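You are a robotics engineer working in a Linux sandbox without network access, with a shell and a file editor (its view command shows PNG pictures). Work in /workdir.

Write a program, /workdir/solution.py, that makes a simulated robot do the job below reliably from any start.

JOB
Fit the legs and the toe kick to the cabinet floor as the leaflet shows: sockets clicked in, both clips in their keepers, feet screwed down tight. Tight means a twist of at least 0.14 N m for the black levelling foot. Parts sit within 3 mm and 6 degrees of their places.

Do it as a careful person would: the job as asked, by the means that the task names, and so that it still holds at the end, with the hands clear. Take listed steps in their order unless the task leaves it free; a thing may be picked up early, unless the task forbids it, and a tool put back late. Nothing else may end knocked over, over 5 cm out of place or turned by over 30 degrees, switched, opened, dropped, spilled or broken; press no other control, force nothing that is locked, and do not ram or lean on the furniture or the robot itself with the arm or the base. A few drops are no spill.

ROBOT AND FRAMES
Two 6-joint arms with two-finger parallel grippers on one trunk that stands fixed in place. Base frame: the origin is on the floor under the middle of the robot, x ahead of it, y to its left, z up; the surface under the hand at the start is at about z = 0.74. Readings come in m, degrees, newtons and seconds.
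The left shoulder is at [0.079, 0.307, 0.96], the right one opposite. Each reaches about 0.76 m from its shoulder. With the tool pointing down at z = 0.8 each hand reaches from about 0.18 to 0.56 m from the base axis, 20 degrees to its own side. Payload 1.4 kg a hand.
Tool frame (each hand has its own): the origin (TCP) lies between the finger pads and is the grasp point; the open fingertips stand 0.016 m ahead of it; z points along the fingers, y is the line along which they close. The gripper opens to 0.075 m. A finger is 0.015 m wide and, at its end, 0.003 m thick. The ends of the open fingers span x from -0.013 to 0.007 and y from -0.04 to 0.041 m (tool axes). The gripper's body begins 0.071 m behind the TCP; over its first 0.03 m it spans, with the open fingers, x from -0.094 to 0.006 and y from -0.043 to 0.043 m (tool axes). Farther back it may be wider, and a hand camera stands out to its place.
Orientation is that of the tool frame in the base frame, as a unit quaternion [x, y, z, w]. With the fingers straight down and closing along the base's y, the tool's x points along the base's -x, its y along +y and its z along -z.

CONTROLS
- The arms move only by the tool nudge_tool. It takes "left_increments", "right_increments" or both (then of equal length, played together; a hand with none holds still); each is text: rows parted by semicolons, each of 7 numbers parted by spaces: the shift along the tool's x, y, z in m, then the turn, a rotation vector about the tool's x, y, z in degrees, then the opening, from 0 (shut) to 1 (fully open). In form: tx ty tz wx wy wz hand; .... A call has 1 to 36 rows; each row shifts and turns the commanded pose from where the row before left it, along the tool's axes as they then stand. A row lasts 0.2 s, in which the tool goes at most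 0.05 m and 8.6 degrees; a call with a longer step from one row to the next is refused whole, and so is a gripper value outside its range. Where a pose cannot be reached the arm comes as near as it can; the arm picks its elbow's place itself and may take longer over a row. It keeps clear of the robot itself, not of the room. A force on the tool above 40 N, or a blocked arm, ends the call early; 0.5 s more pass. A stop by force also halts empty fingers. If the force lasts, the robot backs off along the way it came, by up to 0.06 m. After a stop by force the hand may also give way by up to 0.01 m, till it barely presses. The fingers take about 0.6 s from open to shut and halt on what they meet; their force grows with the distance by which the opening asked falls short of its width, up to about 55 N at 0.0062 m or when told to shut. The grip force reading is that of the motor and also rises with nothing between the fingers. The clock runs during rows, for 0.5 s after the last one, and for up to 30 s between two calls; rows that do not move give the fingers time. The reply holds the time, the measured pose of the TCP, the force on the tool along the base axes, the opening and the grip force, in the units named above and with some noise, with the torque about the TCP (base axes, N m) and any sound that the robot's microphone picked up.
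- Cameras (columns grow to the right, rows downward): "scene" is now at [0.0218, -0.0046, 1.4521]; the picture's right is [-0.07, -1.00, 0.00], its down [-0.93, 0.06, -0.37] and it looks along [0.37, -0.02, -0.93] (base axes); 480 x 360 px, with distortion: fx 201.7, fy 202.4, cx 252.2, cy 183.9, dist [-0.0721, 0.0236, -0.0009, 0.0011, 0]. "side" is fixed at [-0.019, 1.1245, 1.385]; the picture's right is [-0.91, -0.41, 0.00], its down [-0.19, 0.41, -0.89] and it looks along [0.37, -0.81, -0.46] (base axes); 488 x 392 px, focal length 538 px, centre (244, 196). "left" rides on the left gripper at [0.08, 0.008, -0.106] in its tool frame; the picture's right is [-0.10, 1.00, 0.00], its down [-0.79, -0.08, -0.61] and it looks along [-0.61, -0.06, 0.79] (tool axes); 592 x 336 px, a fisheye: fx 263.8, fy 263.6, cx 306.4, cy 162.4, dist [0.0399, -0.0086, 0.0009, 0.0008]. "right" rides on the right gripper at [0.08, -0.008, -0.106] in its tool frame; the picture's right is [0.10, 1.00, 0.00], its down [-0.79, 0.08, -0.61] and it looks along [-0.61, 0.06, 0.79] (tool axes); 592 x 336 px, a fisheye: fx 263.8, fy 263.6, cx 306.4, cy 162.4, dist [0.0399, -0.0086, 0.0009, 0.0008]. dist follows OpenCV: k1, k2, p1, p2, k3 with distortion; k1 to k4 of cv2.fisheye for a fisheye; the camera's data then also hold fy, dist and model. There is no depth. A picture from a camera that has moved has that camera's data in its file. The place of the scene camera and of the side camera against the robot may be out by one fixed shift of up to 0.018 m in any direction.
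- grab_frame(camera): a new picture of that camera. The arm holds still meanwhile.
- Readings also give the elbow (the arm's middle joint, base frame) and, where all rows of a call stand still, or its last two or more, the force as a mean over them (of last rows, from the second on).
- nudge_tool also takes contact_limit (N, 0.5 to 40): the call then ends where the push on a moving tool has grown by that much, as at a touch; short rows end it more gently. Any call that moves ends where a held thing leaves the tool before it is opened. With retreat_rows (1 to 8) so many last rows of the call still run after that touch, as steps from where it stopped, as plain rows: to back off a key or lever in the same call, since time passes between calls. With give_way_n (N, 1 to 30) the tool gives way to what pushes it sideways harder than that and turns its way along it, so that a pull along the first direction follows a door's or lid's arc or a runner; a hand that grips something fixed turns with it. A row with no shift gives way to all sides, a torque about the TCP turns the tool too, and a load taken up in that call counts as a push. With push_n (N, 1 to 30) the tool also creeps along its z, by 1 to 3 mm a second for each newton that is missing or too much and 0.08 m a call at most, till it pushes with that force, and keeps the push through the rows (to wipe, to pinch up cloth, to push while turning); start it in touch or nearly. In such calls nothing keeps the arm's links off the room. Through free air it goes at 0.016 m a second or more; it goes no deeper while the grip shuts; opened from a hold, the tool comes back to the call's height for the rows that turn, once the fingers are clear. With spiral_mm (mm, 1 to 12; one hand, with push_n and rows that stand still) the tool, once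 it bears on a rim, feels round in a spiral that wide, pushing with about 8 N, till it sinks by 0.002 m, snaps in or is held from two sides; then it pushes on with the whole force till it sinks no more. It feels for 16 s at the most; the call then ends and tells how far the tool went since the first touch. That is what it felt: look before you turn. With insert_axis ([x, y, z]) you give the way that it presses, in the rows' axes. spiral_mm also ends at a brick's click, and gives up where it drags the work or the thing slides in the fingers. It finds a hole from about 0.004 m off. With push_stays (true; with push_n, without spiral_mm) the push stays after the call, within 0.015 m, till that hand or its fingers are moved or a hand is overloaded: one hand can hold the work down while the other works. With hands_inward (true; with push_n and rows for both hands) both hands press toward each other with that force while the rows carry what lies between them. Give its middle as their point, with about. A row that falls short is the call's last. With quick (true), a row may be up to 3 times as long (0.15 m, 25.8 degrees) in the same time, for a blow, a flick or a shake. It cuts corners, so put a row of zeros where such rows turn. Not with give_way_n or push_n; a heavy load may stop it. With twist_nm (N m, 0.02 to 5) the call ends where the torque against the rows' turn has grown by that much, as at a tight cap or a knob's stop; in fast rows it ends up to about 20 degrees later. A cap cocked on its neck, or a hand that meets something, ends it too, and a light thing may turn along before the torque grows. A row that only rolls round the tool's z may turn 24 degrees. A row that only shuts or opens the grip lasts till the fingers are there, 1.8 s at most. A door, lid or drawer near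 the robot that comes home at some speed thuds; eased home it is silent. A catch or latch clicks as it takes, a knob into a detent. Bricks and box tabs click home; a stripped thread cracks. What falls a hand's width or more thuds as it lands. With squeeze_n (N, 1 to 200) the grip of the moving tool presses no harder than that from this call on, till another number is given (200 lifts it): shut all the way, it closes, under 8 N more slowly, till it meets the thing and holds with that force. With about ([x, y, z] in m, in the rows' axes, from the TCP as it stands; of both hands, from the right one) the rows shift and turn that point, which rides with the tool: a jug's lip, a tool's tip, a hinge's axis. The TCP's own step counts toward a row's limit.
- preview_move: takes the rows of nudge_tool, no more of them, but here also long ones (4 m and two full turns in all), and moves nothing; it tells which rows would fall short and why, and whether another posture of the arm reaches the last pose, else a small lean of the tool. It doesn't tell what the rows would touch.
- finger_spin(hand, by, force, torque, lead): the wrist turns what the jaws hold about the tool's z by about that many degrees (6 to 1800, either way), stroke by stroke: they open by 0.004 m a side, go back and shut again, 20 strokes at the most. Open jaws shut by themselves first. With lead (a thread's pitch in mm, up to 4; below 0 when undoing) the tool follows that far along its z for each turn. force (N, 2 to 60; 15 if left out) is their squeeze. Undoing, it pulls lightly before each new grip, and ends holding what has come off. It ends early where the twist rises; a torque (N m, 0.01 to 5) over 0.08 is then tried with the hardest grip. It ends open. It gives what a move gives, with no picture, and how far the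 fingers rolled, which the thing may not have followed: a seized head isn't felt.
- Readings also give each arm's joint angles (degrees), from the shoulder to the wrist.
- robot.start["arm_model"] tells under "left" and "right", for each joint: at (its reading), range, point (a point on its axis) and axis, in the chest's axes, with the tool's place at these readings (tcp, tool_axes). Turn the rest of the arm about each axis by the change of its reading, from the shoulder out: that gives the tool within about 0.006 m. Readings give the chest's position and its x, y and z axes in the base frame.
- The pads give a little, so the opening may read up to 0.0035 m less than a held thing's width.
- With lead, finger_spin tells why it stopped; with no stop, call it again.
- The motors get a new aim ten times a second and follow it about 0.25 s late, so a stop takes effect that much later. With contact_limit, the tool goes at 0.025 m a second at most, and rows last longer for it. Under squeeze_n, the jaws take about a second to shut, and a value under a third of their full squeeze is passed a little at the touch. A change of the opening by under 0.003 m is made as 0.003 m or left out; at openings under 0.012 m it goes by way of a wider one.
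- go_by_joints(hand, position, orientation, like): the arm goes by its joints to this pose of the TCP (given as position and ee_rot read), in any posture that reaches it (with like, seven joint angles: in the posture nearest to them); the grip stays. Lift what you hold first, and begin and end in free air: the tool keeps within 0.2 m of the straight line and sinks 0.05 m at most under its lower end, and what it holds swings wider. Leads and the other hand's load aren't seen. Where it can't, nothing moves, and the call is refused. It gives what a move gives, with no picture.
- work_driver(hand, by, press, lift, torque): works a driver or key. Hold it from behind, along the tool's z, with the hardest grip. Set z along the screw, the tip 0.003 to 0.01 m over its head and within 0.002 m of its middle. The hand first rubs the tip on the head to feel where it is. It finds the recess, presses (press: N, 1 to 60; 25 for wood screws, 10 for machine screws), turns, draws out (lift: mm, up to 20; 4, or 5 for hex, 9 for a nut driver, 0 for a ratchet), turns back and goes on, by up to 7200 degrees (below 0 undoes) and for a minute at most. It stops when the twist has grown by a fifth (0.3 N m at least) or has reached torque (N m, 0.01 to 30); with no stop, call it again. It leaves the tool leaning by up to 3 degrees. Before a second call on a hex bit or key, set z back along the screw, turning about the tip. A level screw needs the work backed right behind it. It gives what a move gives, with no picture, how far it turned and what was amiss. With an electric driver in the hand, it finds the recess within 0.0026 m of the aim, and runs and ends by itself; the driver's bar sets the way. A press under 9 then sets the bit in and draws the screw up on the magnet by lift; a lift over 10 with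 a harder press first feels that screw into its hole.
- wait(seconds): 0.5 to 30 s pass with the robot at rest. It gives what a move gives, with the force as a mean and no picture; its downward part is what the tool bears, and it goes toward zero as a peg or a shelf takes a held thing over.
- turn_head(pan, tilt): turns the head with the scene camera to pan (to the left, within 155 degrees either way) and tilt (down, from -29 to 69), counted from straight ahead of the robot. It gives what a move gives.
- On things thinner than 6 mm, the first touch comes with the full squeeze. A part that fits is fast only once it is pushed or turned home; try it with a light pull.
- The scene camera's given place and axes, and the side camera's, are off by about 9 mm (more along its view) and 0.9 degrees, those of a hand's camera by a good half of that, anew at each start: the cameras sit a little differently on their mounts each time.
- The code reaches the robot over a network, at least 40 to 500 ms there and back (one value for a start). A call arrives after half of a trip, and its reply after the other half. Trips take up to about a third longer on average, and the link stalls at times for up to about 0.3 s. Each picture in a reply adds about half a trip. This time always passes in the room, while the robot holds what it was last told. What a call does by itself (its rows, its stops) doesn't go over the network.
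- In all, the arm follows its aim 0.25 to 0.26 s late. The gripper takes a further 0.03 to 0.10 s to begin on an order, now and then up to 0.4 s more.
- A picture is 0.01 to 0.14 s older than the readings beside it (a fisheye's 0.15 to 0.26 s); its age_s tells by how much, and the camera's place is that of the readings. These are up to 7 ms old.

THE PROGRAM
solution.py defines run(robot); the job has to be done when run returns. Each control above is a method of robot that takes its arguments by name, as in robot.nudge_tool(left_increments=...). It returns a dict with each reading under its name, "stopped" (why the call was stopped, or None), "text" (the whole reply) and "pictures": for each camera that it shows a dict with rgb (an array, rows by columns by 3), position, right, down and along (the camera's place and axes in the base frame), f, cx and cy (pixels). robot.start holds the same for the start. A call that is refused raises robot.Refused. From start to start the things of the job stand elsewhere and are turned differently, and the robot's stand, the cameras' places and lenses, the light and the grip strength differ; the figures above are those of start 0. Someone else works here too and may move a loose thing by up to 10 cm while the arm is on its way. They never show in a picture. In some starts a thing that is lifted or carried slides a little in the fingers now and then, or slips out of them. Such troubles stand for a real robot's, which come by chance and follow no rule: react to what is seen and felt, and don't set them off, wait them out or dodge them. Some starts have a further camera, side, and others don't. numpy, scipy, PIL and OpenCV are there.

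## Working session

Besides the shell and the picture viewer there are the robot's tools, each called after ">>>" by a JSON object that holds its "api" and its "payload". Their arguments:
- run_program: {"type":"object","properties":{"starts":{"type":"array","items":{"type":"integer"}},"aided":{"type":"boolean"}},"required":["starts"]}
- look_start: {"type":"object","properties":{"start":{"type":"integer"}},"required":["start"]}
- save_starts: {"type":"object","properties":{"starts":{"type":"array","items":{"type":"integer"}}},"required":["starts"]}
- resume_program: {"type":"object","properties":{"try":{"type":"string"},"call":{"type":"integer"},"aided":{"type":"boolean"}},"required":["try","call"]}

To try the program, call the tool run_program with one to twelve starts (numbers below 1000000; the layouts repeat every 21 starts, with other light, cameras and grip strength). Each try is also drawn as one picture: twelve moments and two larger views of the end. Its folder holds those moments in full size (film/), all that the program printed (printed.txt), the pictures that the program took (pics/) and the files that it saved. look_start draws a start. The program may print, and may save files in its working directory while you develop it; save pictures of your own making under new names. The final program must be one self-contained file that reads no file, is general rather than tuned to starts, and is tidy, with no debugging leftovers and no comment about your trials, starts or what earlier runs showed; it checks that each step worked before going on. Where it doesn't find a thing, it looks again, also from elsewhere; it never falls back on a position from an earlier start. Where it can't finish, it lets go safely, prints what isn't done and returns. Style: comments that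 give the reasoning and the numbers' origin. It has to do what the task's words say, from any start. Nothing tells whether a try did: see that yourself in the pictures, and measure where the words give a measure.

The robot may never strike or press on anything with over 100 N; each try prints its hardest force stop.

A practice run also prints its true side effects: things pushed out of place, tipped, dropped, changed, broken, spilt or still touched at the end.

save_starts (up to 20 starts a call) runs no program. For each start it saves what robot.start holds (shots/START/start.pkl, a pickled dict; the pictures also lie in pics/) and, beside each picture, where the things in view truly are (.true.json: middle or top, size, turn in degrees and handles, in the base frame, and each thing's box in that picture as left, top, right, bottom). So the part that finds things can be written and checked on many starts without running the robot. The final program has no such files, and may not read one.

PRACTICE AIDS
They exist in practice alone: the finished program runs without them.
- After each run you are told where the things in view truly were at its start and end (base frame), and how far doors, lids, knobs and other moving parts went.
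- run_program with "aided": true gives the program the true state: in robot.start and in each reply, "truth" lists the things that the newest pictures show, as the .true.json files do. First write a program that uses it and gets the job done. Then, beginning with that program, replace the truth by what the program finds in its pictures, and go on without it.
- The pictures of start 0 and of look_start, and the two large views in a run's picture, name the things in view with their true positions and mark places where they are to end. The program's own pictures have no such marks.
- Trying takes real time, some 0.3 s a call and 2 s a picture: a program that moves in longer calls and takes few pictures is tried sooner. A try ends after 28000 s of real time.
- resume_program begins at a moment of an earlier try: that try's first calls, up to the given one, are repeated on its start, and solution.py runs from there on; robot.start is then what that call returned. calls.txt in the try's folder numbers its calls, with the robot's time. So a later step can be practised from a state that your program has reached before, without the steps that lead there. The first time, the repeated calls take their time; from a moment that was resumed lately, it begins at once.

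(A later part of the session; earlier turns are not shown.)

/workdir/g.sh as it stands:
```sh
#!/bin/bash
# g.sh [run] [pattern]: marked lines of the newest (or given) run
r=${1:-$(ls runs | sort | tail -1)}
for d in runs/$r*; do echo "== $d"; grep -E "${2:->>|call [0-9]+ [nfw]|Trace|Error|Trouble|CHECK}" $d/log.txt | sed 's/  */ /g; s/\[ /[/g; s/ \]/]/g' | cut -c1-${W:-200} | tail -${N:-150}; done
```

```bash
cd /workdir && W=190 N=400 ./g.sh 054_start161 'Trouble|TROUBLE|plan |DRAG|drag|survey' | head -50; ls runs/054_start161 | tr '\n' ' ' | cut -c1-1500; cat hooks.py | head -150
```

```text
== runs/054_start161
 101 == survey panel err [1.6 0.6 -0.2] 0.2 15 [] toe kick [2 1 1] y-0 t0/0 d0.43; foot [4 -6 3] y0 t45/0 d0.59; socket [3 2 1] y1 t1/0 d0.29; socket [0 1 2] y-0 t2/3 d0.38; clip [2 2 0] y-0
 105 plan DRAG clip [806 371 750] left c36.0 w4 lean53 [10.1 86. 34.4 6.4 -3.5 88.3] [-77.1 63.7 0.] 2.7s
 107 plan DRAG clip [806 371 750] left c36.0 w4 lean53 [10.1 86. 34.4 6.4 -3.5 88.3] [-77.1 63.7 0.] 1.9s
 113 plan DRAG clip [805 373 750] left c36.2 w4 lean50 [8.1 84.6 34.8 10.4 4.3 94.6] [-69.4 57.3 0.] 2.2s
 124 plan socket [559 -391 757] right c9.6 g51 w0.3 lean23 room14 roll-81 -> lean22 room9 roll-4 [460 100 769] STAGE 0.3s
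 130 plan socket [595 -257 760] right c10.2 g13 w0.0 lean30 room23 roll-5 -> lean30 room14 roll43 [460 80 769] STAGE 0.3s
 135 plan socket [407 -327 759] right c11.0 g51 w0.3 lean23 room20 roll-36 -> lean22 room9 roll-4 [460 100 769] STAGE 0.4s
 141 plan socket [409 -329 756] right c9.1 g51 w0.3 lean22 room20 roll-36 -> lean22 room9 roll-4 [460 100 769] STAGE 0.7s
 159 plan socket [459 100 771] left c2.2 g11 w0.0 lean15 room26 roll-16 -> lean15 room12 roll4 [583 229 758] final 0.0s
 167 plan socket [460 102 775] left c2.3 g11 w0.0 lean15 room26 roll-17 -> lean15 room12 roll4 [583 229 758] final 0.0s
 190 plan socket [596 -256 758] right c4.4 g13 w0.0 lean31 room23 roll-5 -> lean30 room13 roll-36 [561 -30 758] final 0.0s
 198 plan socket [598 -256 757] right c4.5 g13 w0.0 lean31 room22 roll-5 -> lean30 room13 roll-36 [561 -30 758] final 0.0s
 227 plan socket [558 -392 756] right c8.5 g12 w0.0 lean22 room21 roll13 -> lean22 room7 roll43 [460 80 769] STAGE 0.6s
 232 plan socket [559 -391 756] right c8.6 g12 w0.0 lean23 room21 roll11 -> lean22 room7 roll43 [460 80 769] STAGE 0.3s
 253 plan socket [462 82 774] left c1.0 g10 w0.0 lean6 room20 roll-58 -> lean7 room28 roll5 [458 240 758] final 0.0s
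 261 plan socket [460 84 776] left c1.1 g10 w0.0 lean8 room20 roll-58 -> lean7 room28 roll5 [458 240 758] final 0.0s
 285 plan DRAG socket [778 -166 758] right c35.4 w0 lean50 [10.9 84.9 30.5 16.5 11.5 96.2] [-68.8 -12.8 0.] 0.1s
 293 plan DRAG socket [784 -164 755] right c35.9 w0 lean53 [10.8 85.4 32.5 11.1 11.9 95.7] [-68.8 -12.9 0.] 0.1s
 316 !! TROUBLE the fingers do not get to the socket call 228 pic 37 attempt step fit_socket bring carry_out draw_nearer reach_in
 323 plan DRAG socket [784 -164 755] right c35.7 w0 lean53 [10. 85.3 32.7 11. -12.9 -103.4] [-68.8 -12.9 0.] 0.2s
 327 plan DRAG socket [779 -172 757] right c35.6 w0 lean50 [9.3 85.1 30.3 16.7 -12.3 -104.] [-68.9 -12.2 0.] 0.1s
 338 plan socket [716 -179 756] right c12.6 g54 w0.3 lean45 room5 roll-13 -> lean45 room27 roll-51 [520 -280 751] STAGE 0.4s
 344 plan socket [717 -180 756] right c13.0 g54 w0.3 lean45 room5 roll-13 -> lean45 room27 roll-51 [520 -280 751] STAGE 0.6s
 362 plan socket [521 -282 753] right c1.4 g10 w0.0 lean7 room19 roll37 -> lean7 room17 roll-43 [436 -19 758] final 0.0s
 366 plan socket [522 -281 756] right c1.5 g10 w0.0 lean8 room18 roll37 -> lean7 room17 roll-43 [436 -19 758] final 0.0s
 390 plan toe kick [321 114 783] left c2.3 g123 w0.0 lean0 room25 roll-42 -> lean0 room12 roll-94 [280 360 740] STAGE 1.3s
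 399 plan toe kick [322 114 783] left c2.3 g123 w0.0 lean0 room25 roll-42 -> lean0 room12 roll-94 [280 360 740] STAGE 1.3s
 540 plan leg [313 -148 779] left c1.9 g266 w0.0 lean15 room14 roll5 -> lean15 room23 roll-10 [515 228 764] final 0.1s
 549 plan leg [313 -147 779] left c1.9 g74 w0.0 lean15 room14 roll4 -> lean15 room23 roll19 [514 228 764] final 0.1s
 582 plan leg [491 -347 779] right c2.1 g170 w0.0 lean15 room27 roll8 -> lean15 room13 roll4 [491 -31 764] final 0.0s
 588 plan leg [491 -348 779] right c2.1 g170 w0.0 lean15 room27 roll9 -> lean15 room14 roll4 [491 -31 764] final 0.0s
 614 plan leg [598 423 780] left c3.0 g75 w0.0 lean22 room13 roll-5 -> lean23 room19 roll21 [392 240 764] final 0.0s
 622 plan leg [603 424 779] left c3.1 g75 w0.0 lean22 room12 roll-3 -> lean23 room19 roll21 [391 239 764] final 0.0s
 651 plan leg [629 346 779] left c3.9 g268 w0.0 lean30 room16 roll4 -> lean30 room28 roll27 [367 -20 764] final 0.1s
 655 plan leg [628 345 779] left c3.9 g268 w0.0 lean30 room16 roll5 -> lean30 room28 roll27 [367 -20 764] final 0.0s
 683 plan toe kick [287 359 789] left c4.7 g120 w0.0 lean22 room13 roll-76 -> lean22 room8 roll97 [558 93 758] final 0.0s
 687 plan toe kick [287 359 783] left c4.7 g120 w0.0 lean22 room13 roll-76 -> lean22 room8 roll97 [558 93 758] final 0.0s
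 721 plan toe kick [549 96 800] left c5.3 g120 w0.0 lean22 room9 roll98 -> lean22 room8 roll97 [557 93 758] final 0.0s
 726 plan toe kick [549 96 801] left c5.5 g120 w0.0 lean23 room9 roll97 -> lean22 room8 roll97 [557 93 758] final 0.0s
 757 plan toe kick [550 93 800] left c5.6 g120 w0.0 lean22 room9 roll98 -> lean22 room8 roll97 [557 93 758] final 0.0s
 761 plan toe kick [551 93 801] left c5.9 g120 w0.0 lean23 room8 roll98 -> lean22 room8 roll97 [557 93 758] final 0.0s
 785 plan clip [696 -261 750] right c11.5 g60 w0.5 lean38 room9 roll1 -> lean38 room29 roll-38 [380 80 758] STAGE 0.9s
 794 plan clip [700 -261 750] right c11.5 g60 w0.5 lean38 room8 roll1 -> lean38 room29 roll-38 [380 80 758] STAGE 0.8s
 811 plan clip [390 86 768] left c2.7 g240 w0.0 lean8 room29 roll77 -> lean8 room18 roll4 [514 227 780] final 0.0s
 817 plan clip [390 86 768] left c2.7 g240 w0.0 lean8 room30 roll77 -> lean8 room18 roll4 [514 227 780] final 0.0s
 855 !! TROUBLE no clip can be taken call 654 pic 95 attempt step fit_clip bring approach plan cheapest
 858 !! TROUBLE no clip can be taken call 656 pic 96 attempt step fit_clip bring approach plan cheapest
 859 !! TROUBLE no clip can be taken call 657 pic 97 attempt step fit_clip bring approach plan cheapest
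 860 !! TROUBLE no clip can be taken call 658 pic 98 attempt step fit_clip bring approach plan cheapest
calls.txt cp_119.gz cp_148.gz cp_193.gz cp_198.gz cp_228.gz cp_232.gz cp_235.gz cp_290.gz cp_371.gz cp_437.gz cp_463.gz cp_491.gz cp_513.gz cp_54.gz cp_600.gz cp_648.gz cp_654.gz cp_656.gz cp_657.gz cp_658.gz cp_659.gz cp_66.gz cp_660.gz film film.png log.txt pics printed.txt solution.py survey.gz v001.gz v002.gz v003.gz v004.gz v005.gz v006.gz v007.gz v008.gz v009.gz v010.gz v011.gz v012.gz v013.gz v014.gz v015.gz v016.gz v017.gz v018.gz v019.gz v020.gz v021.gz v022.gz v023.gz v024.gz v025.gz v026.gz v027.gz v028.gz v029.gz v030.gz v031.gz v032.gz v033.gz v034.gz v035.gz v036.gz v037.gz v038.gz v039.gz v040.gz v041.gz v042.gz v043.gz v044.gz v045.gz v046.gz v047.gz v048.gz v049.gz v050.gz v051.gz v052.gz v053.gz v054.gz v055.gz v056.gz v057.gz v058.gz v059.gz v060.gz v061.gz v062.gz v063.gz v064.gz v065.gz v066.gz v067.gz v068.gz v069.gz v070.gz v071.gz v072.gz v073.gz v074.gz v075.gz v076.gz v077.gz v078.gz v079.gz v080.gz v081.gz v082.gz v083.gz v084.gz v085.gz v086.gz v087.gz v088.gz v089.gz v090.gz v091.gz v092.gz v093.gz v094.gz v095.gz v096.gz v097.gz v098.gz v099.gz v100.gz 
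# ---- development hooks
import time as _time, pickle as _pickle, json as _json, glob as _glob, os as _os, traceback as _tb
np.set_printoptions(precision=1,suppress=True,linewidth=220)
_LOG=open('log.txt','w',buffering=1); _T0=_time.time(); _ST=int(_os.getcwd().split('start')[-1].split('_')[0])
def log(*a): print('%4.0f'%(_time.time()-_T0),*a,file=_LOG)
def kname(n): return [k for k in('socket','foot','clip','board','panel','leg') if k in n][0].replace('board','toe kick')
def yaw(X): return np.degrees(np.arctan2(X[1,0],X[0,0]))
def fmt(X): return '%s %s'%(np.round(X[:3,3]*1000,1),np.round(np.degrees(Rotation.from_matrix(X[:3,:3]).as_rotvec()),1))
_CENTRE={'socket':5.5,'leg':39,'foot':15.5}
class Dev:
    t=0; truth=[]; pics=0; calls=0; scene=None; last=None
def truth0():
    T={}
    for f in _glob.glob(f'/workdir/shots/{_ST%21}/pics/*.true.json'):
        for t in _json.load(open(f))['things']: T[(t['name'],tuple(t['centre']))]=t
    return list(T.values())
def versus(t,tr):
    if not tr: return '%s %s t%.0f'%(t.kind.name,np.round(t.middle*1000).astype(int),tilt(t.pose))
    u=min(tr,key=lambda u:norm(u['centre']-t.middle)); per=360/len(t.kind.alike); dy=(yaw(t.pose)-u['yaw']+per/2)%per-per/2
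    return '%s%s %s y%.0f t%.0f/%d d%.2f'%(t.kind.name,'' if kname(u['name'])==t.kind.name else '!='+kname(u['name']),np.round((t.middle-u['centre'])*1000).astype(int),dy if per>20 else 0,tilt(t.pose),u['tilt'],t.seen_from)
def panel_versus(S,tr):
    for u in tr:
        if 'panel' in u['name']: return 'panel err %s %.1f'%(np.round((S.panel[:3,3]-u['centre'])*1000-[0,0,9],1),(yaw(S.panel)-u['yaw']+180)%360-180)
def draw(v,bodies,s=2):
    im=cv2.resize((255*(v.rgb[:,:,::-1]/255.)**0.7).astype('uint8'),None,fx=s,fy=s,interpolation=cv2.INTER_CUBIC)
    for i,(sh,X) in enumerate(bodies):
        if sh in (HOUSING,PLATFORM): continue
        for p in Outline(v,sh,X,bodies[:i]+bodies[i+1:],1).uv: cv2.circle(im,tuple(int(a) for a in np.round((p+.5)*s-.5)),int(s>=4),(0,0,255),-1)
    return np.ascontiguousarray(im[::-1,::-1] if v.fisheye else im)
def state(S):
    import copy
    c=S.calibration
    return dict(cal=dict(c.__dict__),mat=S.mat,fixed=S.fixed,mats=dict(S.mats),start=getattr(S,'panel_start',None),
      things=[(t.kind.name,t.X,t.cov,t.seen_from,None if t.holder is None else 'panel' if t.holder is c else t.holder.name) for t in S.things],done=[t.done for t in S.things],
      arms={n:{k:v for k,v in a.__dict__.items() if k!='scene'} for n,a in S.arms.items()})
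def restore(S,d):
    S.calibration.__dict__.update(d['cal']); S.mat,S.fixed,S.mats=d['mat'],d['fixed'],d['mats']; K={k.name:k for k in(*SMALL_KINDS,BOARDS)}; S.things=[]; S.panel_start=d.get('start')
    for n,a in d['arms'].items(): S.arms[n].__dict__.update(a)
    for k,X,cov,sf,h in d['things']:
        t=Thing(K[k],X,cov,sf); t.holder=None if h is None else S.calibration if h=='panel' else S.arms[h]; S.things.append(t)
    for t,x in zip(S.things,d.get('done',[])): t.done=x
def dump(o,name):
    import gzip
    with gzip.open(name,'wb',1) as f: _pickle.dump(o,f)
def undump(name):
    import gzip
    return _pickle.load(gzip.open(name,'rb'))
class Spy:
    def __init__(s,robot): s.r=robot; s.start=robot.start; s.Refused=robot.Refused; Dev.truth=robot.start.get('truth',[])
    def __getattr__(s,name):
        def f(**k):
            r=getattr(s.r,name)(**k); Dev.calls+=1
            if name=='grab_frame': Dev.pic=r['pictures'][k['camera']]; Dev.truth=r.get('truth',[])
            if name!='grab_frame': Dev.t=r.get('t',0)
            extra=[l for l in r['text'].split('\n') if not l.startswith(('t:','left_','right_','left joints','right joints','chest','head pan','stops so far'))]
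            if extra and name!='grab_frame': log('  call',Dev.calls,name,{a:b for a,b in k.items() if 'incr' not in a},' | '.join(extra)[:400])
            return r
        return f
def wrap(cls,name):
    def deco(g):
        old=getattr(cls,name); setattr(cls,name,lambda *a,**k:g(old,*a,**k))
    return deco
@wrap(Scene,'picture')
def _(old,S,name):
    v=old(S,name); Dev.pics+=1; Dev.scene=S
    d=state(S); d['mat']=d['fixed']=None
    dump(dict(pic=Dev.pic,name=name,state=d,truth=Dev.truth),'v%03d.gz'%Dev.pics); log('picture',Dev.pics,name,'call',Dev.calls); return v
@wrap(Calibration,'learn')
def _(old,c,predict,view,fit):
    X,cov=c.expect(predict,view); old(c,predict,view,fit)
    log('  learn',predict.__name__,'q%.2f s%.2f n%.0f'%(fit.quality,fit.score,fit.support),fmt(inverse(X)@fit.X),'off',c.offsets(view.name) if view.name in SIDES else '',panel_versus(Dev.scene,Dev.truth) if c.panel is not None else '')
@wrap(Scene,'see')
def _(old,S,view,thing,*a,**k):
    X=thing.pose; r=old(S,view,thing,*a,**k); f=Dev.last
    log('  see',r,'q%.2f s%.2f n%.0f c%.2f'%(f.quality,f.score,f.support,f.colours()[0] if f.support else 0),fmt(inverse(X)@thing.pose),versus(thing,Dev.truth)); return r
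@wrap(Scene,'add')
def _(old,S,thing):
    old(S,thing)
    if thing.seen_from<0.6 or thing.kind is BOARDS: log('  add',versus(thing,Dev.truth))
_best_fit=best_fit
def best_fit(*a,**k):
    Dev.last=_best_fit(*a,**k); return Dev.last
def guarded(f):
    def run(robot):
        try: f(Spy(robot))
        except (Exception,TooMany): log(_tb.format_exc()); print(_tb.format_exc()[-300:])
    return run
@wrap(Arm,'settle')
def _(old,A,goal,point=PAD,*a,**k):
    n=Dev.calls; r=old(A,goal,point,*a,**k); o=A.off(goal,point); log('  settle',Dev.calls-n,o[:3]*1000,np.degrees(o[3:]),'F%.0f'%norm(A.force)); return r
def _planned(old,S,*a):
    t0=_time.time(); m=old(S,*a); kind=m.thing.kind
    if isinstance(m,Drag):
        log('plan DRAG',kind.name,np.round(m.thing.middle*1000).astype(int),m.arm.name,'c%.1f w%.0f lean%.0f'%(m.cost,m.width*1000,180-tilt(m.pick)),m.arm.joints_at(m.pick),m.way*1000,'%.1fs'%(_time.time()-t0)); return m
    hp=lambda M:'lean%.0f room%.0f roll%.0f'%(180-tilt(M),joint_room(m.arm.joints_at(M)),m.arm.joints_at(M)[5])
    log('plan',kind.name,np.round(m.thing.middle*1000).astype(int),m.arm.name,'c%.1f g%d w%.1f'%(m.cost,m.index[1],kind.costs[m.index[1]]),hp(m.pick),'->',hp(m.place),np.round(m.target[:3,3]*1000).astype(int),'final' if m.final else 'STAGE','%.1fs'%(_time.time()-t0)); return m
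wrap(Planner,'plan')(_planned); wrap(Planner,'plan_aside')(_planned)
def checkpoint(S,name=''):
    dump(state(S),'cp_%d.gz'%Dev.calls); log('CHECKPOINT',name,Dev.calls)
def resumed(robot,run,call,cls=None):
    pics=_pickle.load(open(f'/workdir/shots/{_ST%21}/start.pkl','rb'))['pictures']; robot.start=dict(robot.start,pictures=pics)
    S=(cls or Job)(robot); restore(S,undump(f'/workdir/runs/{run}/cp_{call}.gz')); Dev.scene=S; Dev.calls=call; Dev.resumed=True; return S
def stat(A,goal,thing,tag):
    o=A.off(goal,thing.X[:3,3]); log(tag,'off',o[:3]*1000,np.degrees(o[3:]),'F',A.force,'w%.1f'%(A.width*1000),'aim-read',(A.aim-A.read_pose)[:3,3]*1000)
def true_in(t,seat):
    P=[u for u in Dev.truth if 'panel' in u['name']]; 
    if not P or not Dev.truth: return 'no truth'
    P=P[0]; u=min(Dev.truth,key=lambda u:norm(u['centre']-t.middle)); S=Dev.scene
    F=shift(np.add(P['centre'],[0,0,.009]))@rot(2,np.clip((yaw(S.panel)-P['yaw']+180)%360-180,-.5,.5)+P['yaw'])@seat
    c={'socket':(0,0,5.5),'leg':(0,0,39),'foot':(0,0,15.5),'clip':(0,-11,10),'toe kick':(0,6.2,42)}[t.kind.name]; per=360/len(t.kind.alike)
    return 'TRUE %s y%.0f t%d'%(carry(inverse(F),u['centre'])*1000-c,(u['yaw']-yaw(F)+per/2)%per-per/2,u['tilt'])
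def rel(t,seat):
    S=Dev.scene; X=min(inverse(S.panel@seat)@t.pose@t.kind.alike,key=lambda X:gap(X,LEVEL)[1]); return fmt(X)+' '+true_in(t,seat)
def seat_of(t): return min(Dev.scene.seats(t.kind),key=lambda X:norm(((Dev.scene.panel@X)[:3,3]-t.pose[:3,3])[:2]))
def read_rel(t): return fmt(min(inverse(Dev.scene.panel@seat_of(t))@t.pose@t.kind.alike,key=lambda X:gap(X,LEVEL)[1]))
@wrap(Arm,'work')
def _(old,A,*a,**k):
    r=old(A,*a,**k); log('>>   work',Dev.calls,read_rel(A.load) if A.load else '','F',A.force,'T',np.round(r[A.name+'_ft_torque'],2).tolist(),'w%.1f'%(A.width*1000)); return r
@wrap(Job,'watch')
def _(old,S,t,v):
    try: return old(S,t,v)
    finally: log('>> watch',Dev.pics,'q%.2f'%Dev.last.quality,rel(t,seat_of(t)))
@wrap(Job,'lower')
def _(old,S,t,most):
    A=t.holder; o=A.send; z=[]
    def send(*a,**k):
        r=o(*a,**k); z.append((round(A.pose[2,3]*1000,1),round(A.force[2],1))); return r
    A.send=send; old(S,t,most); del A.send; log('>> lower',' '.join('%.1f:%.1f'%p for p in z),read_rel(t))
@wrap(Job,'step')
def _(old,S,kind,seat):
    checkpoint(S); log('== STEP',kind.name,np.round((S.panel@seat)[:2,3]*1000),'call',Dev.calls,'t%.0f'%Dev.t,'cpu%.0f'%_time.process_time()); old(S,kind,seat)
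    t=S.in_seat(kind,seat); log('== result',kind.name,t and t.done,t and rel(t,seat))
@wrap(Job,'note')
def _(old,S,trouble):
    log('!! TROUBLE',trouble,'call',Dev.calls,'pic',Dev.pics,' '.join(f.name for f in _tb.extract_tb(trouble.__traceback__) if f.name not in('_','<lambda>','_planned'))); old(S,trouble); checkpoint(S)
    if not isinstance(trouble,Trouble): log(_tb.format_exc())
    Dev.troubles=getattr(Dev,'troubles',0)+1
    if Dev.troubles>=MAX_TROUBLES: raise TooMany('too many troubles')
MAX_TROUBLES=7
class TooMany(BaseException): pass
@wrap(Job,'gather')
def _(old,S):
    if not Dev.resumed: surveyed(S)
    old(S)
Dev.resumed=False
def surveyed(S):
    tr=truth0(); dump(state(S),'survey.gz'); log('== survey',panel_versus(S,tr),len(S.things),[k.name for k in S.missing()],'; '.join(versus(t,tr) for t in S.things))
@wrap(Job,'stroke')
def _(old,S,sweep,h):
    r=old(S,sweep,h); log('>> stroke',sweep.arm.name,sweep.headings[[0,-1]],'lean%.0f'%(180-tilt(sweep.grasp)),r[0],'%.0f h%.1f'%(r[1],r[2]*1000)); return r
```

```bash
cd /workdir && sed -n 150,200p hooks.py; awk '$1>=101 && $1<=125' runs/054_start161/log.txt | cut -c1-260 | head -60; awk '$1>=855' runs/054_start161/log.txt | cut -c1-220 | head -30
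```

```text
    r=old(S,sweep,h); log('>> stroke',sweep.arm.name,sweep.headings[[0,-1]],'lean%.0f'%(180-tilt(sweep.grasp)),r[0],'%.0f h%.1f'%(r[1],r[2]*1000)); return r
@wrap(Job,'measure')
def _(old,S,t,v):
    r=old(S,t,v); log('>> measure',Dev.pics,r,'q%.2f'%Dev.last.quality,rel(t,seat_of(t))); return r
@wrap(Job,'measure_board')
def _(old,S,t):
    old(S,t); log('>> check_board',rel(t,seat_of(t)))
@wrap(Job,'grasp')
def _(old,S,m,*a):
    old(S,m,*a); log('>> grasped',m.thing.kind.name,'w%.1f'%(m.arm.width*1000),'call',Dev.calls)
_run=run
run=guarded(_run)
def go_on(robot,name,call):
    S=resumed(robot,name,call); start=S.panel_start
    def prepare():
        if start is not None: S.panel_start=start
        if any(a.load or not a.opening for a in S.arms.values()): S.recover()
        if not any(t.done for t in S.things): Job.prepare(S)
    S.prepare=prepare; S.work(); S.finish()
for _n in ('draw_panel','push_panel','draw_nearer'):
    @wrap(Job,_n)
    def _(old,S,a,_n=_n):
        checkpoint(S); log('== ',_n,a*1000 if _n!='draw_nearer' else '','call',Dev.calls); old(S,a); log('== done',_n,fmt(S.panel),panel_versus(S,Dev.truth))
def at_picture(robot,run,n,call):
    pics=_pickle.load(open(f'/workdir/shots/{_ST%21}/start.pkl','rb'))['pictures']; robot.start=dict(robot.start,pictures=pics)
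    S=Job(robot); d=undump(f'/workdir/runs/{run}/v%03d.gz'%n)['state']; s=undump(f'/workdir/runs/{run}/survey.gz'); d['mat'],d['fixed']=s['mat'],s['fixed']
    restore(S,d); Dev.scene=S; Dev.calls=call; Dev.resumed=True; return S
 101   add foot [-1 -4  7] y0 t0/0 d0.28
 101 == survey panel err [ 1.6  0.6 -0.2] 0.2 15 [] toe kick [2 1 1] y-0 t0/0 d0.43; foot [ 4 -6  3] y0 t45/0 d0.59; socket [3 2 1] y1 t1/0 d0.29; socket [0 1 2] y-0 t2/3 d0.38; clip [2 2 0] y-0 t0/0 d0.39; leg [-1  5  4] y-4 t0/0 d0.41; socket [1 3 3] y0 t0/0
 105 plan DRAG clip [806 371 750] left c36.0 w4 lean53 [10.1 86.  34.4  6.4 -3.5 88.3] [-77.1  63.7   0. ] 2.7s
 107 plan DRAG clip [806 371 750] left c36.0 w4 lean53 [10.1 86.  34.4  6.4 -3.5 88.3] [-77.1  63.7   0. ] 1.9s
 111 picture 17 left call 54
 111   see True q0.74 s0.73 n122 c0.99 [ 1.8  0.9 -0.4] [0.7 0.  3.4] clip [ 1  0 -1] y-0 t1/0 d0.20
 113 plan DRAG clip [805 373 750] left c36.2 w4 lean50 [ 8.1 84.6 34.8 10.4  4.3 94.6] [-69.4  57.3   0. ] 2.2s
 113 CHECKPOINT  54
 113 ==  draw_nearer  call 54
 116   settle 3 [ 0.  -0.3 -1.2] [ 0.2  0.  -0.2] F8
 116 >>   work 59  F [-7.3 -1.2  2.2] T [-0.05, -0.08, 0.03] w18.4
 117 >>   work 61  F [ 0.8 -0.8  1.1] T [-0.02, -0.03, 0.07] w0.0
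 121 picture 18 left call 66
 122   learn panel_in q0.86 s0.85 n84 [-0.3 -0.3  0.8] [-0.1 -0.  -0.1] off [ 0.   0.1  0.2  0.3 -0.  -1.2] panel err [ 1.6  0.7 -0.2] 0.2
 122   add clip [ 3 -1 -1] y1 t1/0 d0.32
 123 == done draw_nearer [526.6 102.7 757.8] [ 0.  -0.  85.2] panel err [ 1.6  0.7 -0.2] 0.2
 124 CHECKPOINT  66
 124 == STEP socket [582. 228.] call 66 t137 cpu29
 124 plan socket [ 559 -391  757] right c9.6 g51 w0.3 lean23 room14 roll-81 -> lean22 room9 roll-4 [460 100 769] STAGE 0.3s
 855   see True q0.82 s0.82 n679 c0.91 [-0.3 -0.1 -0.6] [-0.1 -0.   0.1] toe kick [1 0 0] y-1 t0/0 d0.33
 855 >> check_board [-0.5  1.  -0.6] [-0.1  0.  -0.1] TRUE [-0.4  1.2  0. ] y0 t0
 855 == result toe kick True [-0.5  1.  -0.6] [-0.1  0.  -0.1] TRUE [-0.4  1.2  0. ] y0 t0
 855 CHECKPOINT  654
 855 == STEP clip [490. -32.] call 654 t1196 cpu101
 855 !! TROUBLE no clip can be taken call 654 pic 95 attempt step fit_clip bring approach plan cheapest
 855 CHECKPOINT  654
 858 picture 96 scene call 656
 858   learn panel_in q0.82 s0.82 n221 [ 1.2 -1.  -1.1] [-0.1  0.1  0.1] off  panel err [ 2.1  0.4 -0.4] -0.3
 858 CHECKPOINT  656
 858 == STEP clip [491. -31.] call 656 t1202 cpu101
 858 !! TROUBLE no clip can be taken call 656 pic 96 attempt step fit_clip bring approach plan cheapest
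 858 CHECKPOINT  656
 859 picture 97 scene call 657
 859   learn panel_in q0.82 s0.82 n220 [ 0.5 -0.7 -1. ] [-0.  0.  0.] off  panel err [ 2.3  0.6 -0.5] -0.3
 859 CHECKPOINT  657
 859 == STEP clip [491. -31.] call 657 t1202 cpu102
 859 !! TROUBLE no clip can be taken call 657 pic 97 attempt step fit_clip bring approach plan cheapest
 859 CHECKPOINT  657
 860 picture 98 scene call 658
 860   learn panel_in q0.82 s0.82 n221 [ 0.3 -0.3 -0.7] [-0.  0.  0.] off  panel err [ 2.4  0.7 -0.6] -0.3
 860 CHECKPOINT  658
 860 == STEP clip [491. -31.] call 658 t1202 cpu102
 860 !! TROUBLE no clip can be taken call 658 pic 98 attempt step fit_clip bring approach plan cheapest
 860 CHECKPOINT  658
 861 picture 99 scene call 659
 861   learn panel_in q0.82 s0.82 n221 [ 0.2 -0.2 -0.7] [-0.  0.  0.] off  panel err [ 2.4  0.8 -0.6] -0.3
 861 CHECKPOINT  659
 861 == STEP clip [491. -31.] call 659 t1202 cpu102
 861 !! TROUBLE no clip can be taken call 659 pic 99 attempt step fit_clip bring approach plan cheapest
```

```bash
cd /workdir && cat src/p6_arm.py; sed -n 50,70p runs/054_start161/calls.txt | cut -c1-260
```

```text
# -------------------------------------------------------------------------------------- arms

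# N m per radian, from the joints' deflection under known loads.
STIFFNESS = np.array([330, 330, 370, 13.5, 13, 8])


class Arm:
    """One arm. Aim is the pose last commanded and read_pose the one that the motors tell;
    pose is where the tool truly is, as far as the calibration knows."""

    def __init__(self, name, scene):
        self.name, self.side, self.scene = name, SIDES[name], scene
        self.read(scene.robot.start)
        self.aim, self.opening, self.lead = self.read_pose, FULL_OPENING, np.zeros(6)
        self.mount = inverse(self.read_pose) @ camera_pose(scene.robot.start["pictures"][name])
        self.load_width, self.load_as_taken, self.load_from, self.mishaps = 0, LEVEL, LEVEL, []

    def read(self, reply):
        def value(key):
            return np.array(reply[f"{self.name}_{key}"], float)

        self.read_pose = shift(value("position"))
        self.read_pose[:3, :3] = Rotation.from_quat(value("ee_rot")).as_matrix()
        q, s = value("joint angles"), self.side
        self.joints = np.array([-s * q[0], q[1], q[3], q[4], s * (q[5] - 90), s * q[6]])
        self.width, self.force = float(value("gripper_width")), value("force")
        self.torque = value("ft_torque")

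    @property
    def pose(self):
        return self.scene.calibration.correction(self.name, self.joints) @ self.read_pose

    def joints_at(self, M):
        """The joint readings at which the tool truly is at M."""
        calibration = self.scene.calibration
        return joints_for(self.side, inverse(calibration.base(self.name)) @ M) - calibration.offsets(self.name)

    def pose_at(self, q):
        calibration = self.scene.calibration
        return calibration.base(self.name) @ tool_at(self.side, q + calibration.offsets(self.name))

    def call(self, control, **arguments):
        reply = getattr(self.scene.robot, control)(**arguments)
        for arm in self.scene.arms.values():
            arm.read(reply)
        self.scene.snapped |= "snap" in reply["text"]
        return reply

    def send(self, aims, opening=None, rest=0, **options):
        """Command these poses in turn, then some rows of rest. The reply's "short" tells
        whether the call ended early."""
        self.opening = self.opening if opening is None else min(opening, FULL_OPENING)
        poses = [self.aim]
        for aim in aims:
            distance, angle = gap(poses[-1], aim)
            # A row may go 0.05 m and 8.6 degrees.
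            poses += between(poses[-1], aim, 1 + int(max(distance / 0.04, angle / 8)))
        poses += poses[-1:] * rest
        steps, self.aim = [untwist(inverse(A) @ B) for A, B in zip(poses, poses[1:])], poses[-1]
        for k in range(0, len(steps), 36):
            rows = "; ".join("%.5f %.5f %.5f %.3f %.3f %.3f %.4f"
                             % (*d[:3], *np.degrees(d[3:]), self.opening / FULL_OPENING)
                             for d in steps[k:k + 36])
            reply = self.call("nudge_tool", **{self.name + "_increments": rows}, **options)
            reply["short"] = bool(reply["stopped"]) or "out of reach" in reply["text"]
            if reply["short"]:
                self.aim = self.aim_after(reply, poses[k:])
                break
        thing = self.load
        if thing and not self.opening and (self.width < self.load_width - 0.008 or "left the tool" in reply["text"]):
            self.scene.things.remove(thing)
            self.scene.last_loss = self.pose[:3, 3]
            raise Trouble(f"the {thing.kind.name} slipped out of the fingers")
        return reply

    def aim_after(self, reply, poses):
        """Where a call that ended early has left the command. A stop sets it to the measured pose.
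        A row that falls short leaves it at the nearest pose within reach, which is not the
        measured one while the hand presses on something."""
        short = re.search(r"row (\d+):.*?short by ([\d.]+) m and ([\d.]+) degrees", reply["text"])
        if reply["stopped"] or not short:
            return self.read_pose
        asked = poses[int(short[1])]
        d = untwist(inverse(asked) @ self.read_pose).reshape(2, 3)
        most = np.minimum(norm(d), [float(short[2]), np.radians(float(short[3]))])
        return asked @ twist((unit(d) * most[:, None]).ravel())

    def as_read(self, M):
        return inverse(self.scene.calibration.correction(self.name, self.joints_at(M))) @ M

    def follow(self, poses, opening=None, rest=1):
        """Go through true poses in free air."""
        reply = self.send([self.as_read(M) for M in poses], opening, rest)
        if reply["short"]:
            raise Trouble(f"the {self.name} arm was stopped on its way: {reply['stopped'] or 'out of reach'}")

    def off(self, goal, point):
        """What is missing to a goal: the shift of a point of the tool, and the turn (base axes)."""
        pose = self.pose
        return np.r_[carry(goal, point) - carry(pose, point), untwist(goal @ inverse(pose))[3:]]

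    def height_over(self, goal, point):
        """Under a push the links bend, unseen by the motors, by a millimetre for each 4 N."""
        return max(self.force[2] - 3, 0) / 4000 - self.off(goal, point)[2]

    def come_again(self, motion, point):
        """Move the aim, backing off by more than every joint's friction and coming again the
        same way, so that the friction is the same each time. False at the end of the reach."""
        centre = carry(self.aim, point)
        aim = shift(centre) @ twist(motion) @ shift(-centre) @ self.aim
        away = tool_at(self.side, joints_for(self.side, shift(0.007 * UP) @ aim) + [0.5, 0, 0, 0, -1.4, 1.5])
        reply = self.send([away, away, *between(away, aim, 2)], rest=1)
        # Friction alone reads as up to some 15 N.
        if reply["stopped"] or norm(self.force) > 26:
            self.send([shift(0.015 * UP) @ self.read_pose], rest=1)
            raise Trouble(f"the {self.name} hand has met something")
        return not reply["short"]

    def settle(self, goal, point=PAD, within=0.001, degrees=1.0, tries=6):
        """Friction leaves the tool millimetres from its aim: move the aim until it is there.
        What is left after two tries is partly chance, and is made up for only by half."""
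        for k in range(tries):
            off = self.off(goal, point)
            if norm(off[:2]) < within and abs(off[2]) < 0.0015 and np.degrees(norm(off[3:])) < degrees:
                return
            if not self.come_again(off if k < 2 else off / 2, point):
                return

    def anchor(self, pose):
        """Note how far the aim has to lead, against friction and weight, to be at this true pose."""
        self.lead = joints_for(self.side, self.aim) - self.joints_at(pose)

    def bent(self, pose, point, force, torque=(0, 0, 0)):
        """The aim at which the soft joints, held at a true pose, exert a force at a point of the
        tool and a torque (base axes)."""
        q = self.joints_at(pose)
        bend = jacobian(self.side, q, point).T @ np.r_[force, torque] / STIFFNESS
        return tool_at(self.side, q + self.lead + np.degrees(bend))

    def work(self, point, moves, opening=None, rest=1, **options):
        """Go through true poses, each with the loads that the tool is to exert there."""
        return self.send([self.bent(pose, point, *loads) for pose, *loads in moves], opening, rest, **options)

    def shyness(self, tools):
        """What has gone wrong once is likely to go wrong again if it is done the same way."""
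        return sum(2 * (norm((tools - M)[..., :3, 3]) < 0.08) * (norm((tools - M)[..., :3, :3]).max(-1) < 0.35)
                   for M in self.mishaps)

    # -- finding a way

    @property
    def load(self):
        return next((thing for thing in self.scene.things if thing.holder is self), None)

    def points(self, opening):
        """Points of the hand and of what it holds, in the tool frame."""
        if self.load is None:
            return hand_points(opening, self.side)
        return np.vstack([hand_points(self.width, self.side), carry(self.load.X, self.load.kind.points)])

    def clearance(self, tools, opening, obstacles):
        """The level of clearance that the empty hand has at each of these poses."""
        hand = hand_points(opening, self.side)
        # The robot keeps clear of its platform by its own readings, not by the truth.
        x, _, z = carry(tool_at(self.side, self.joints_at(tools)), hand).T
        edge, _, top = PLATFORM.points.max(0)
        # The housing stands far out from the tool's line, where an error of the wrist counts most.
        margins = 0.001 + 0.008 * (hand[:, 0] < -0.08)
        return obstacles.level(carry(tools, hand), margins) * ~((x < edge + 0.001) & (z < top)).any(0)

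    def route(self, goal, opening):
        """A way up and out of the present pose, across by the joints, and down to the goal."""
        obstacles = Obstacles(self.scene.heights())
        points = np.vstack([self.points(opening), self.points(self.opening)])

        def ways_out(M):
            outward = unit((M[:3, 3] - shoulder(self.side)) * [1, 1, 0])
            for up, out in itertools.product((0, 0.025, 0.05, 0.08, 0.12, 0.17, 0.23),
                                             (0, -0.04, -0.09, -0.15, 0.04, 0.09)):
                way = np.array(between(M, shift(up * UP + out * outward) @ M, 6 if up or out else 1))
                q = self.joints_at(way)
                # Straight up nothing can be in the way.
                if joint_room(q).min() > min(1, joint_room(self.joints_at(M)) - 0.01) and (
                        not out or obstacles.level(carry(way, points), 0.004).min() >= 2):
                    yield up + 1.5 * abs(out), list(way), q[-1]

        pairs = sorted(itertools.product(ways_out(self.pose), list(ways_out(goal))),
                       key=lambda pair: pair[0][0] + pair[1][0])
        # Where the wrist's range lets the tool rise no farther, the shoulder can swing it higher.
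        for (margin, level), swing in itertools.product(((0.025, 5), (0.012, 3)), (0, 14, 28)):
            for (_, up, first), (_, down, last) in pairs:
                stops = [first, *(q - [0, swing, 0, 0, 0, 0] for q in (first, last)), last]
                legs = [self.pose_at(np.linspace(a, b, 2 + int(np.abs(b - a).max() / 2)))
                        for a, b in zip(stops, stops[1:])]
                if all(obstacles.level(carry(leg, points), margin).min() >= level
                       for leg in (legs[1][[0, -1]], legs[1][::4], np.vstack(legs))):
                    return thinned([self.pose, *up, *np.vstack(legs), *down[::-1], goal])
        raise Trouble(f"no free way for the {self.name} hand")

    def travel(self, goal, opening=None):
        """Go to a pose in free air; the other arm gets out of the way first."""
        for other in self.scene.arms.values():
            if other is not self and gap(goal, self.home)[0] > 0.01:
                other.park()
        opening = self.opening if opening is None else opening
        self.follow(self.route(goal, opening), opening, rest=2)

    @property
    def home(self):
        """Beside the robot, out of the head camera's view of the table."""
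        return hand_pose((0.16, 0.52 * self.side, 1.0), 60 * self.side, 0)

    @property
    def parked(self):
        return gap(self.pose, self.home)[0] < 0.04

    def park(self):
        if not self.parked:
            self.travel(self.home)
            # Here the arm rests within 5 mm of its command; more means that the aim is out of step.
            if gap(self.aim, self.read_pose)[0] > 0.007 or gap(self.aim, self.read_pose)[1] > 3:
                self.aim = self.read_pose

    def view_points(self, point, distance, obstacles):
        """Poses at which the tool points at a place from a distance, with their costs and rolls.
        That puts the place into the half of the picture that the fingers leave free."""
        headings, pitches, nearer = (a.ravel() for a in np.meshgrid(
            np.arange(-180, 180, 15), np.arange(-20, 61, 10), (0, 0.05, 0.1, 0.16)))
        poses = hand_pose(point, headings, pitches) @ shift(np.outer(distance + nearer, -UP))
        q = self.joints_at(poses)
        cost = (pitches / 40) ** 2 + 12 * nearer + np.abs(q[:, 4]) / 60 + np.abs(q[:, 5]) / 200
        fit = np.flatnonzero(joint_room(q) > 6)
        fit = fit[obstacles.level(carry(poses[fit], self.points(FULL_OPENING)), 0.03) == 5]
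        return poses[fit], cost[fit], q[fit, 5]


def thinned(poses):
    """As few of the poses as keep the steps within a row's length; corners stay."""
    kept = [poses[0]]
    for before, pose, after in zip(poses, poses[1:], poses[2:]):
        distance, angle = gap(kept[-1], after)
        so_far, on = pose[:3, 3] - kept[-1][:3, 3], after[:3, 3] - pose[:3, 3]
        if distance > 0.035 or angle > 7.5 or (min(norm(so_far), norm(on)) > 0.001
                                               and unit(so_far) @ unit(on) < 0.8):
            kept.append(pose)
    return kept[1:] + [poses[-1]]
50 105.3 s wait
51 105.4 s grab_frame
52 112.6 s nudge_tool
53 113.7 s wait
54 113.8 s grab_frame
55 116.2 s nudge_tool
56 118.0 s nudge_tool
57 119.7 s nudge_tool
58 121.3 s nudge_tool
59 122.8 s nudge_tool
60 124.1 s nudge_tool
61 127.5 s nudge_tool
62 128.8 s nudge_tool
63 130.4 s nudge_tool
64 135.7 s nudge_tool
65 136.8 s wait
66 136.8 s grab_frame
67 145.8 s nudge_tool
68 150.6 s nudge_tool
69 151.7 s wait
70 151.7 s grab_frame
```

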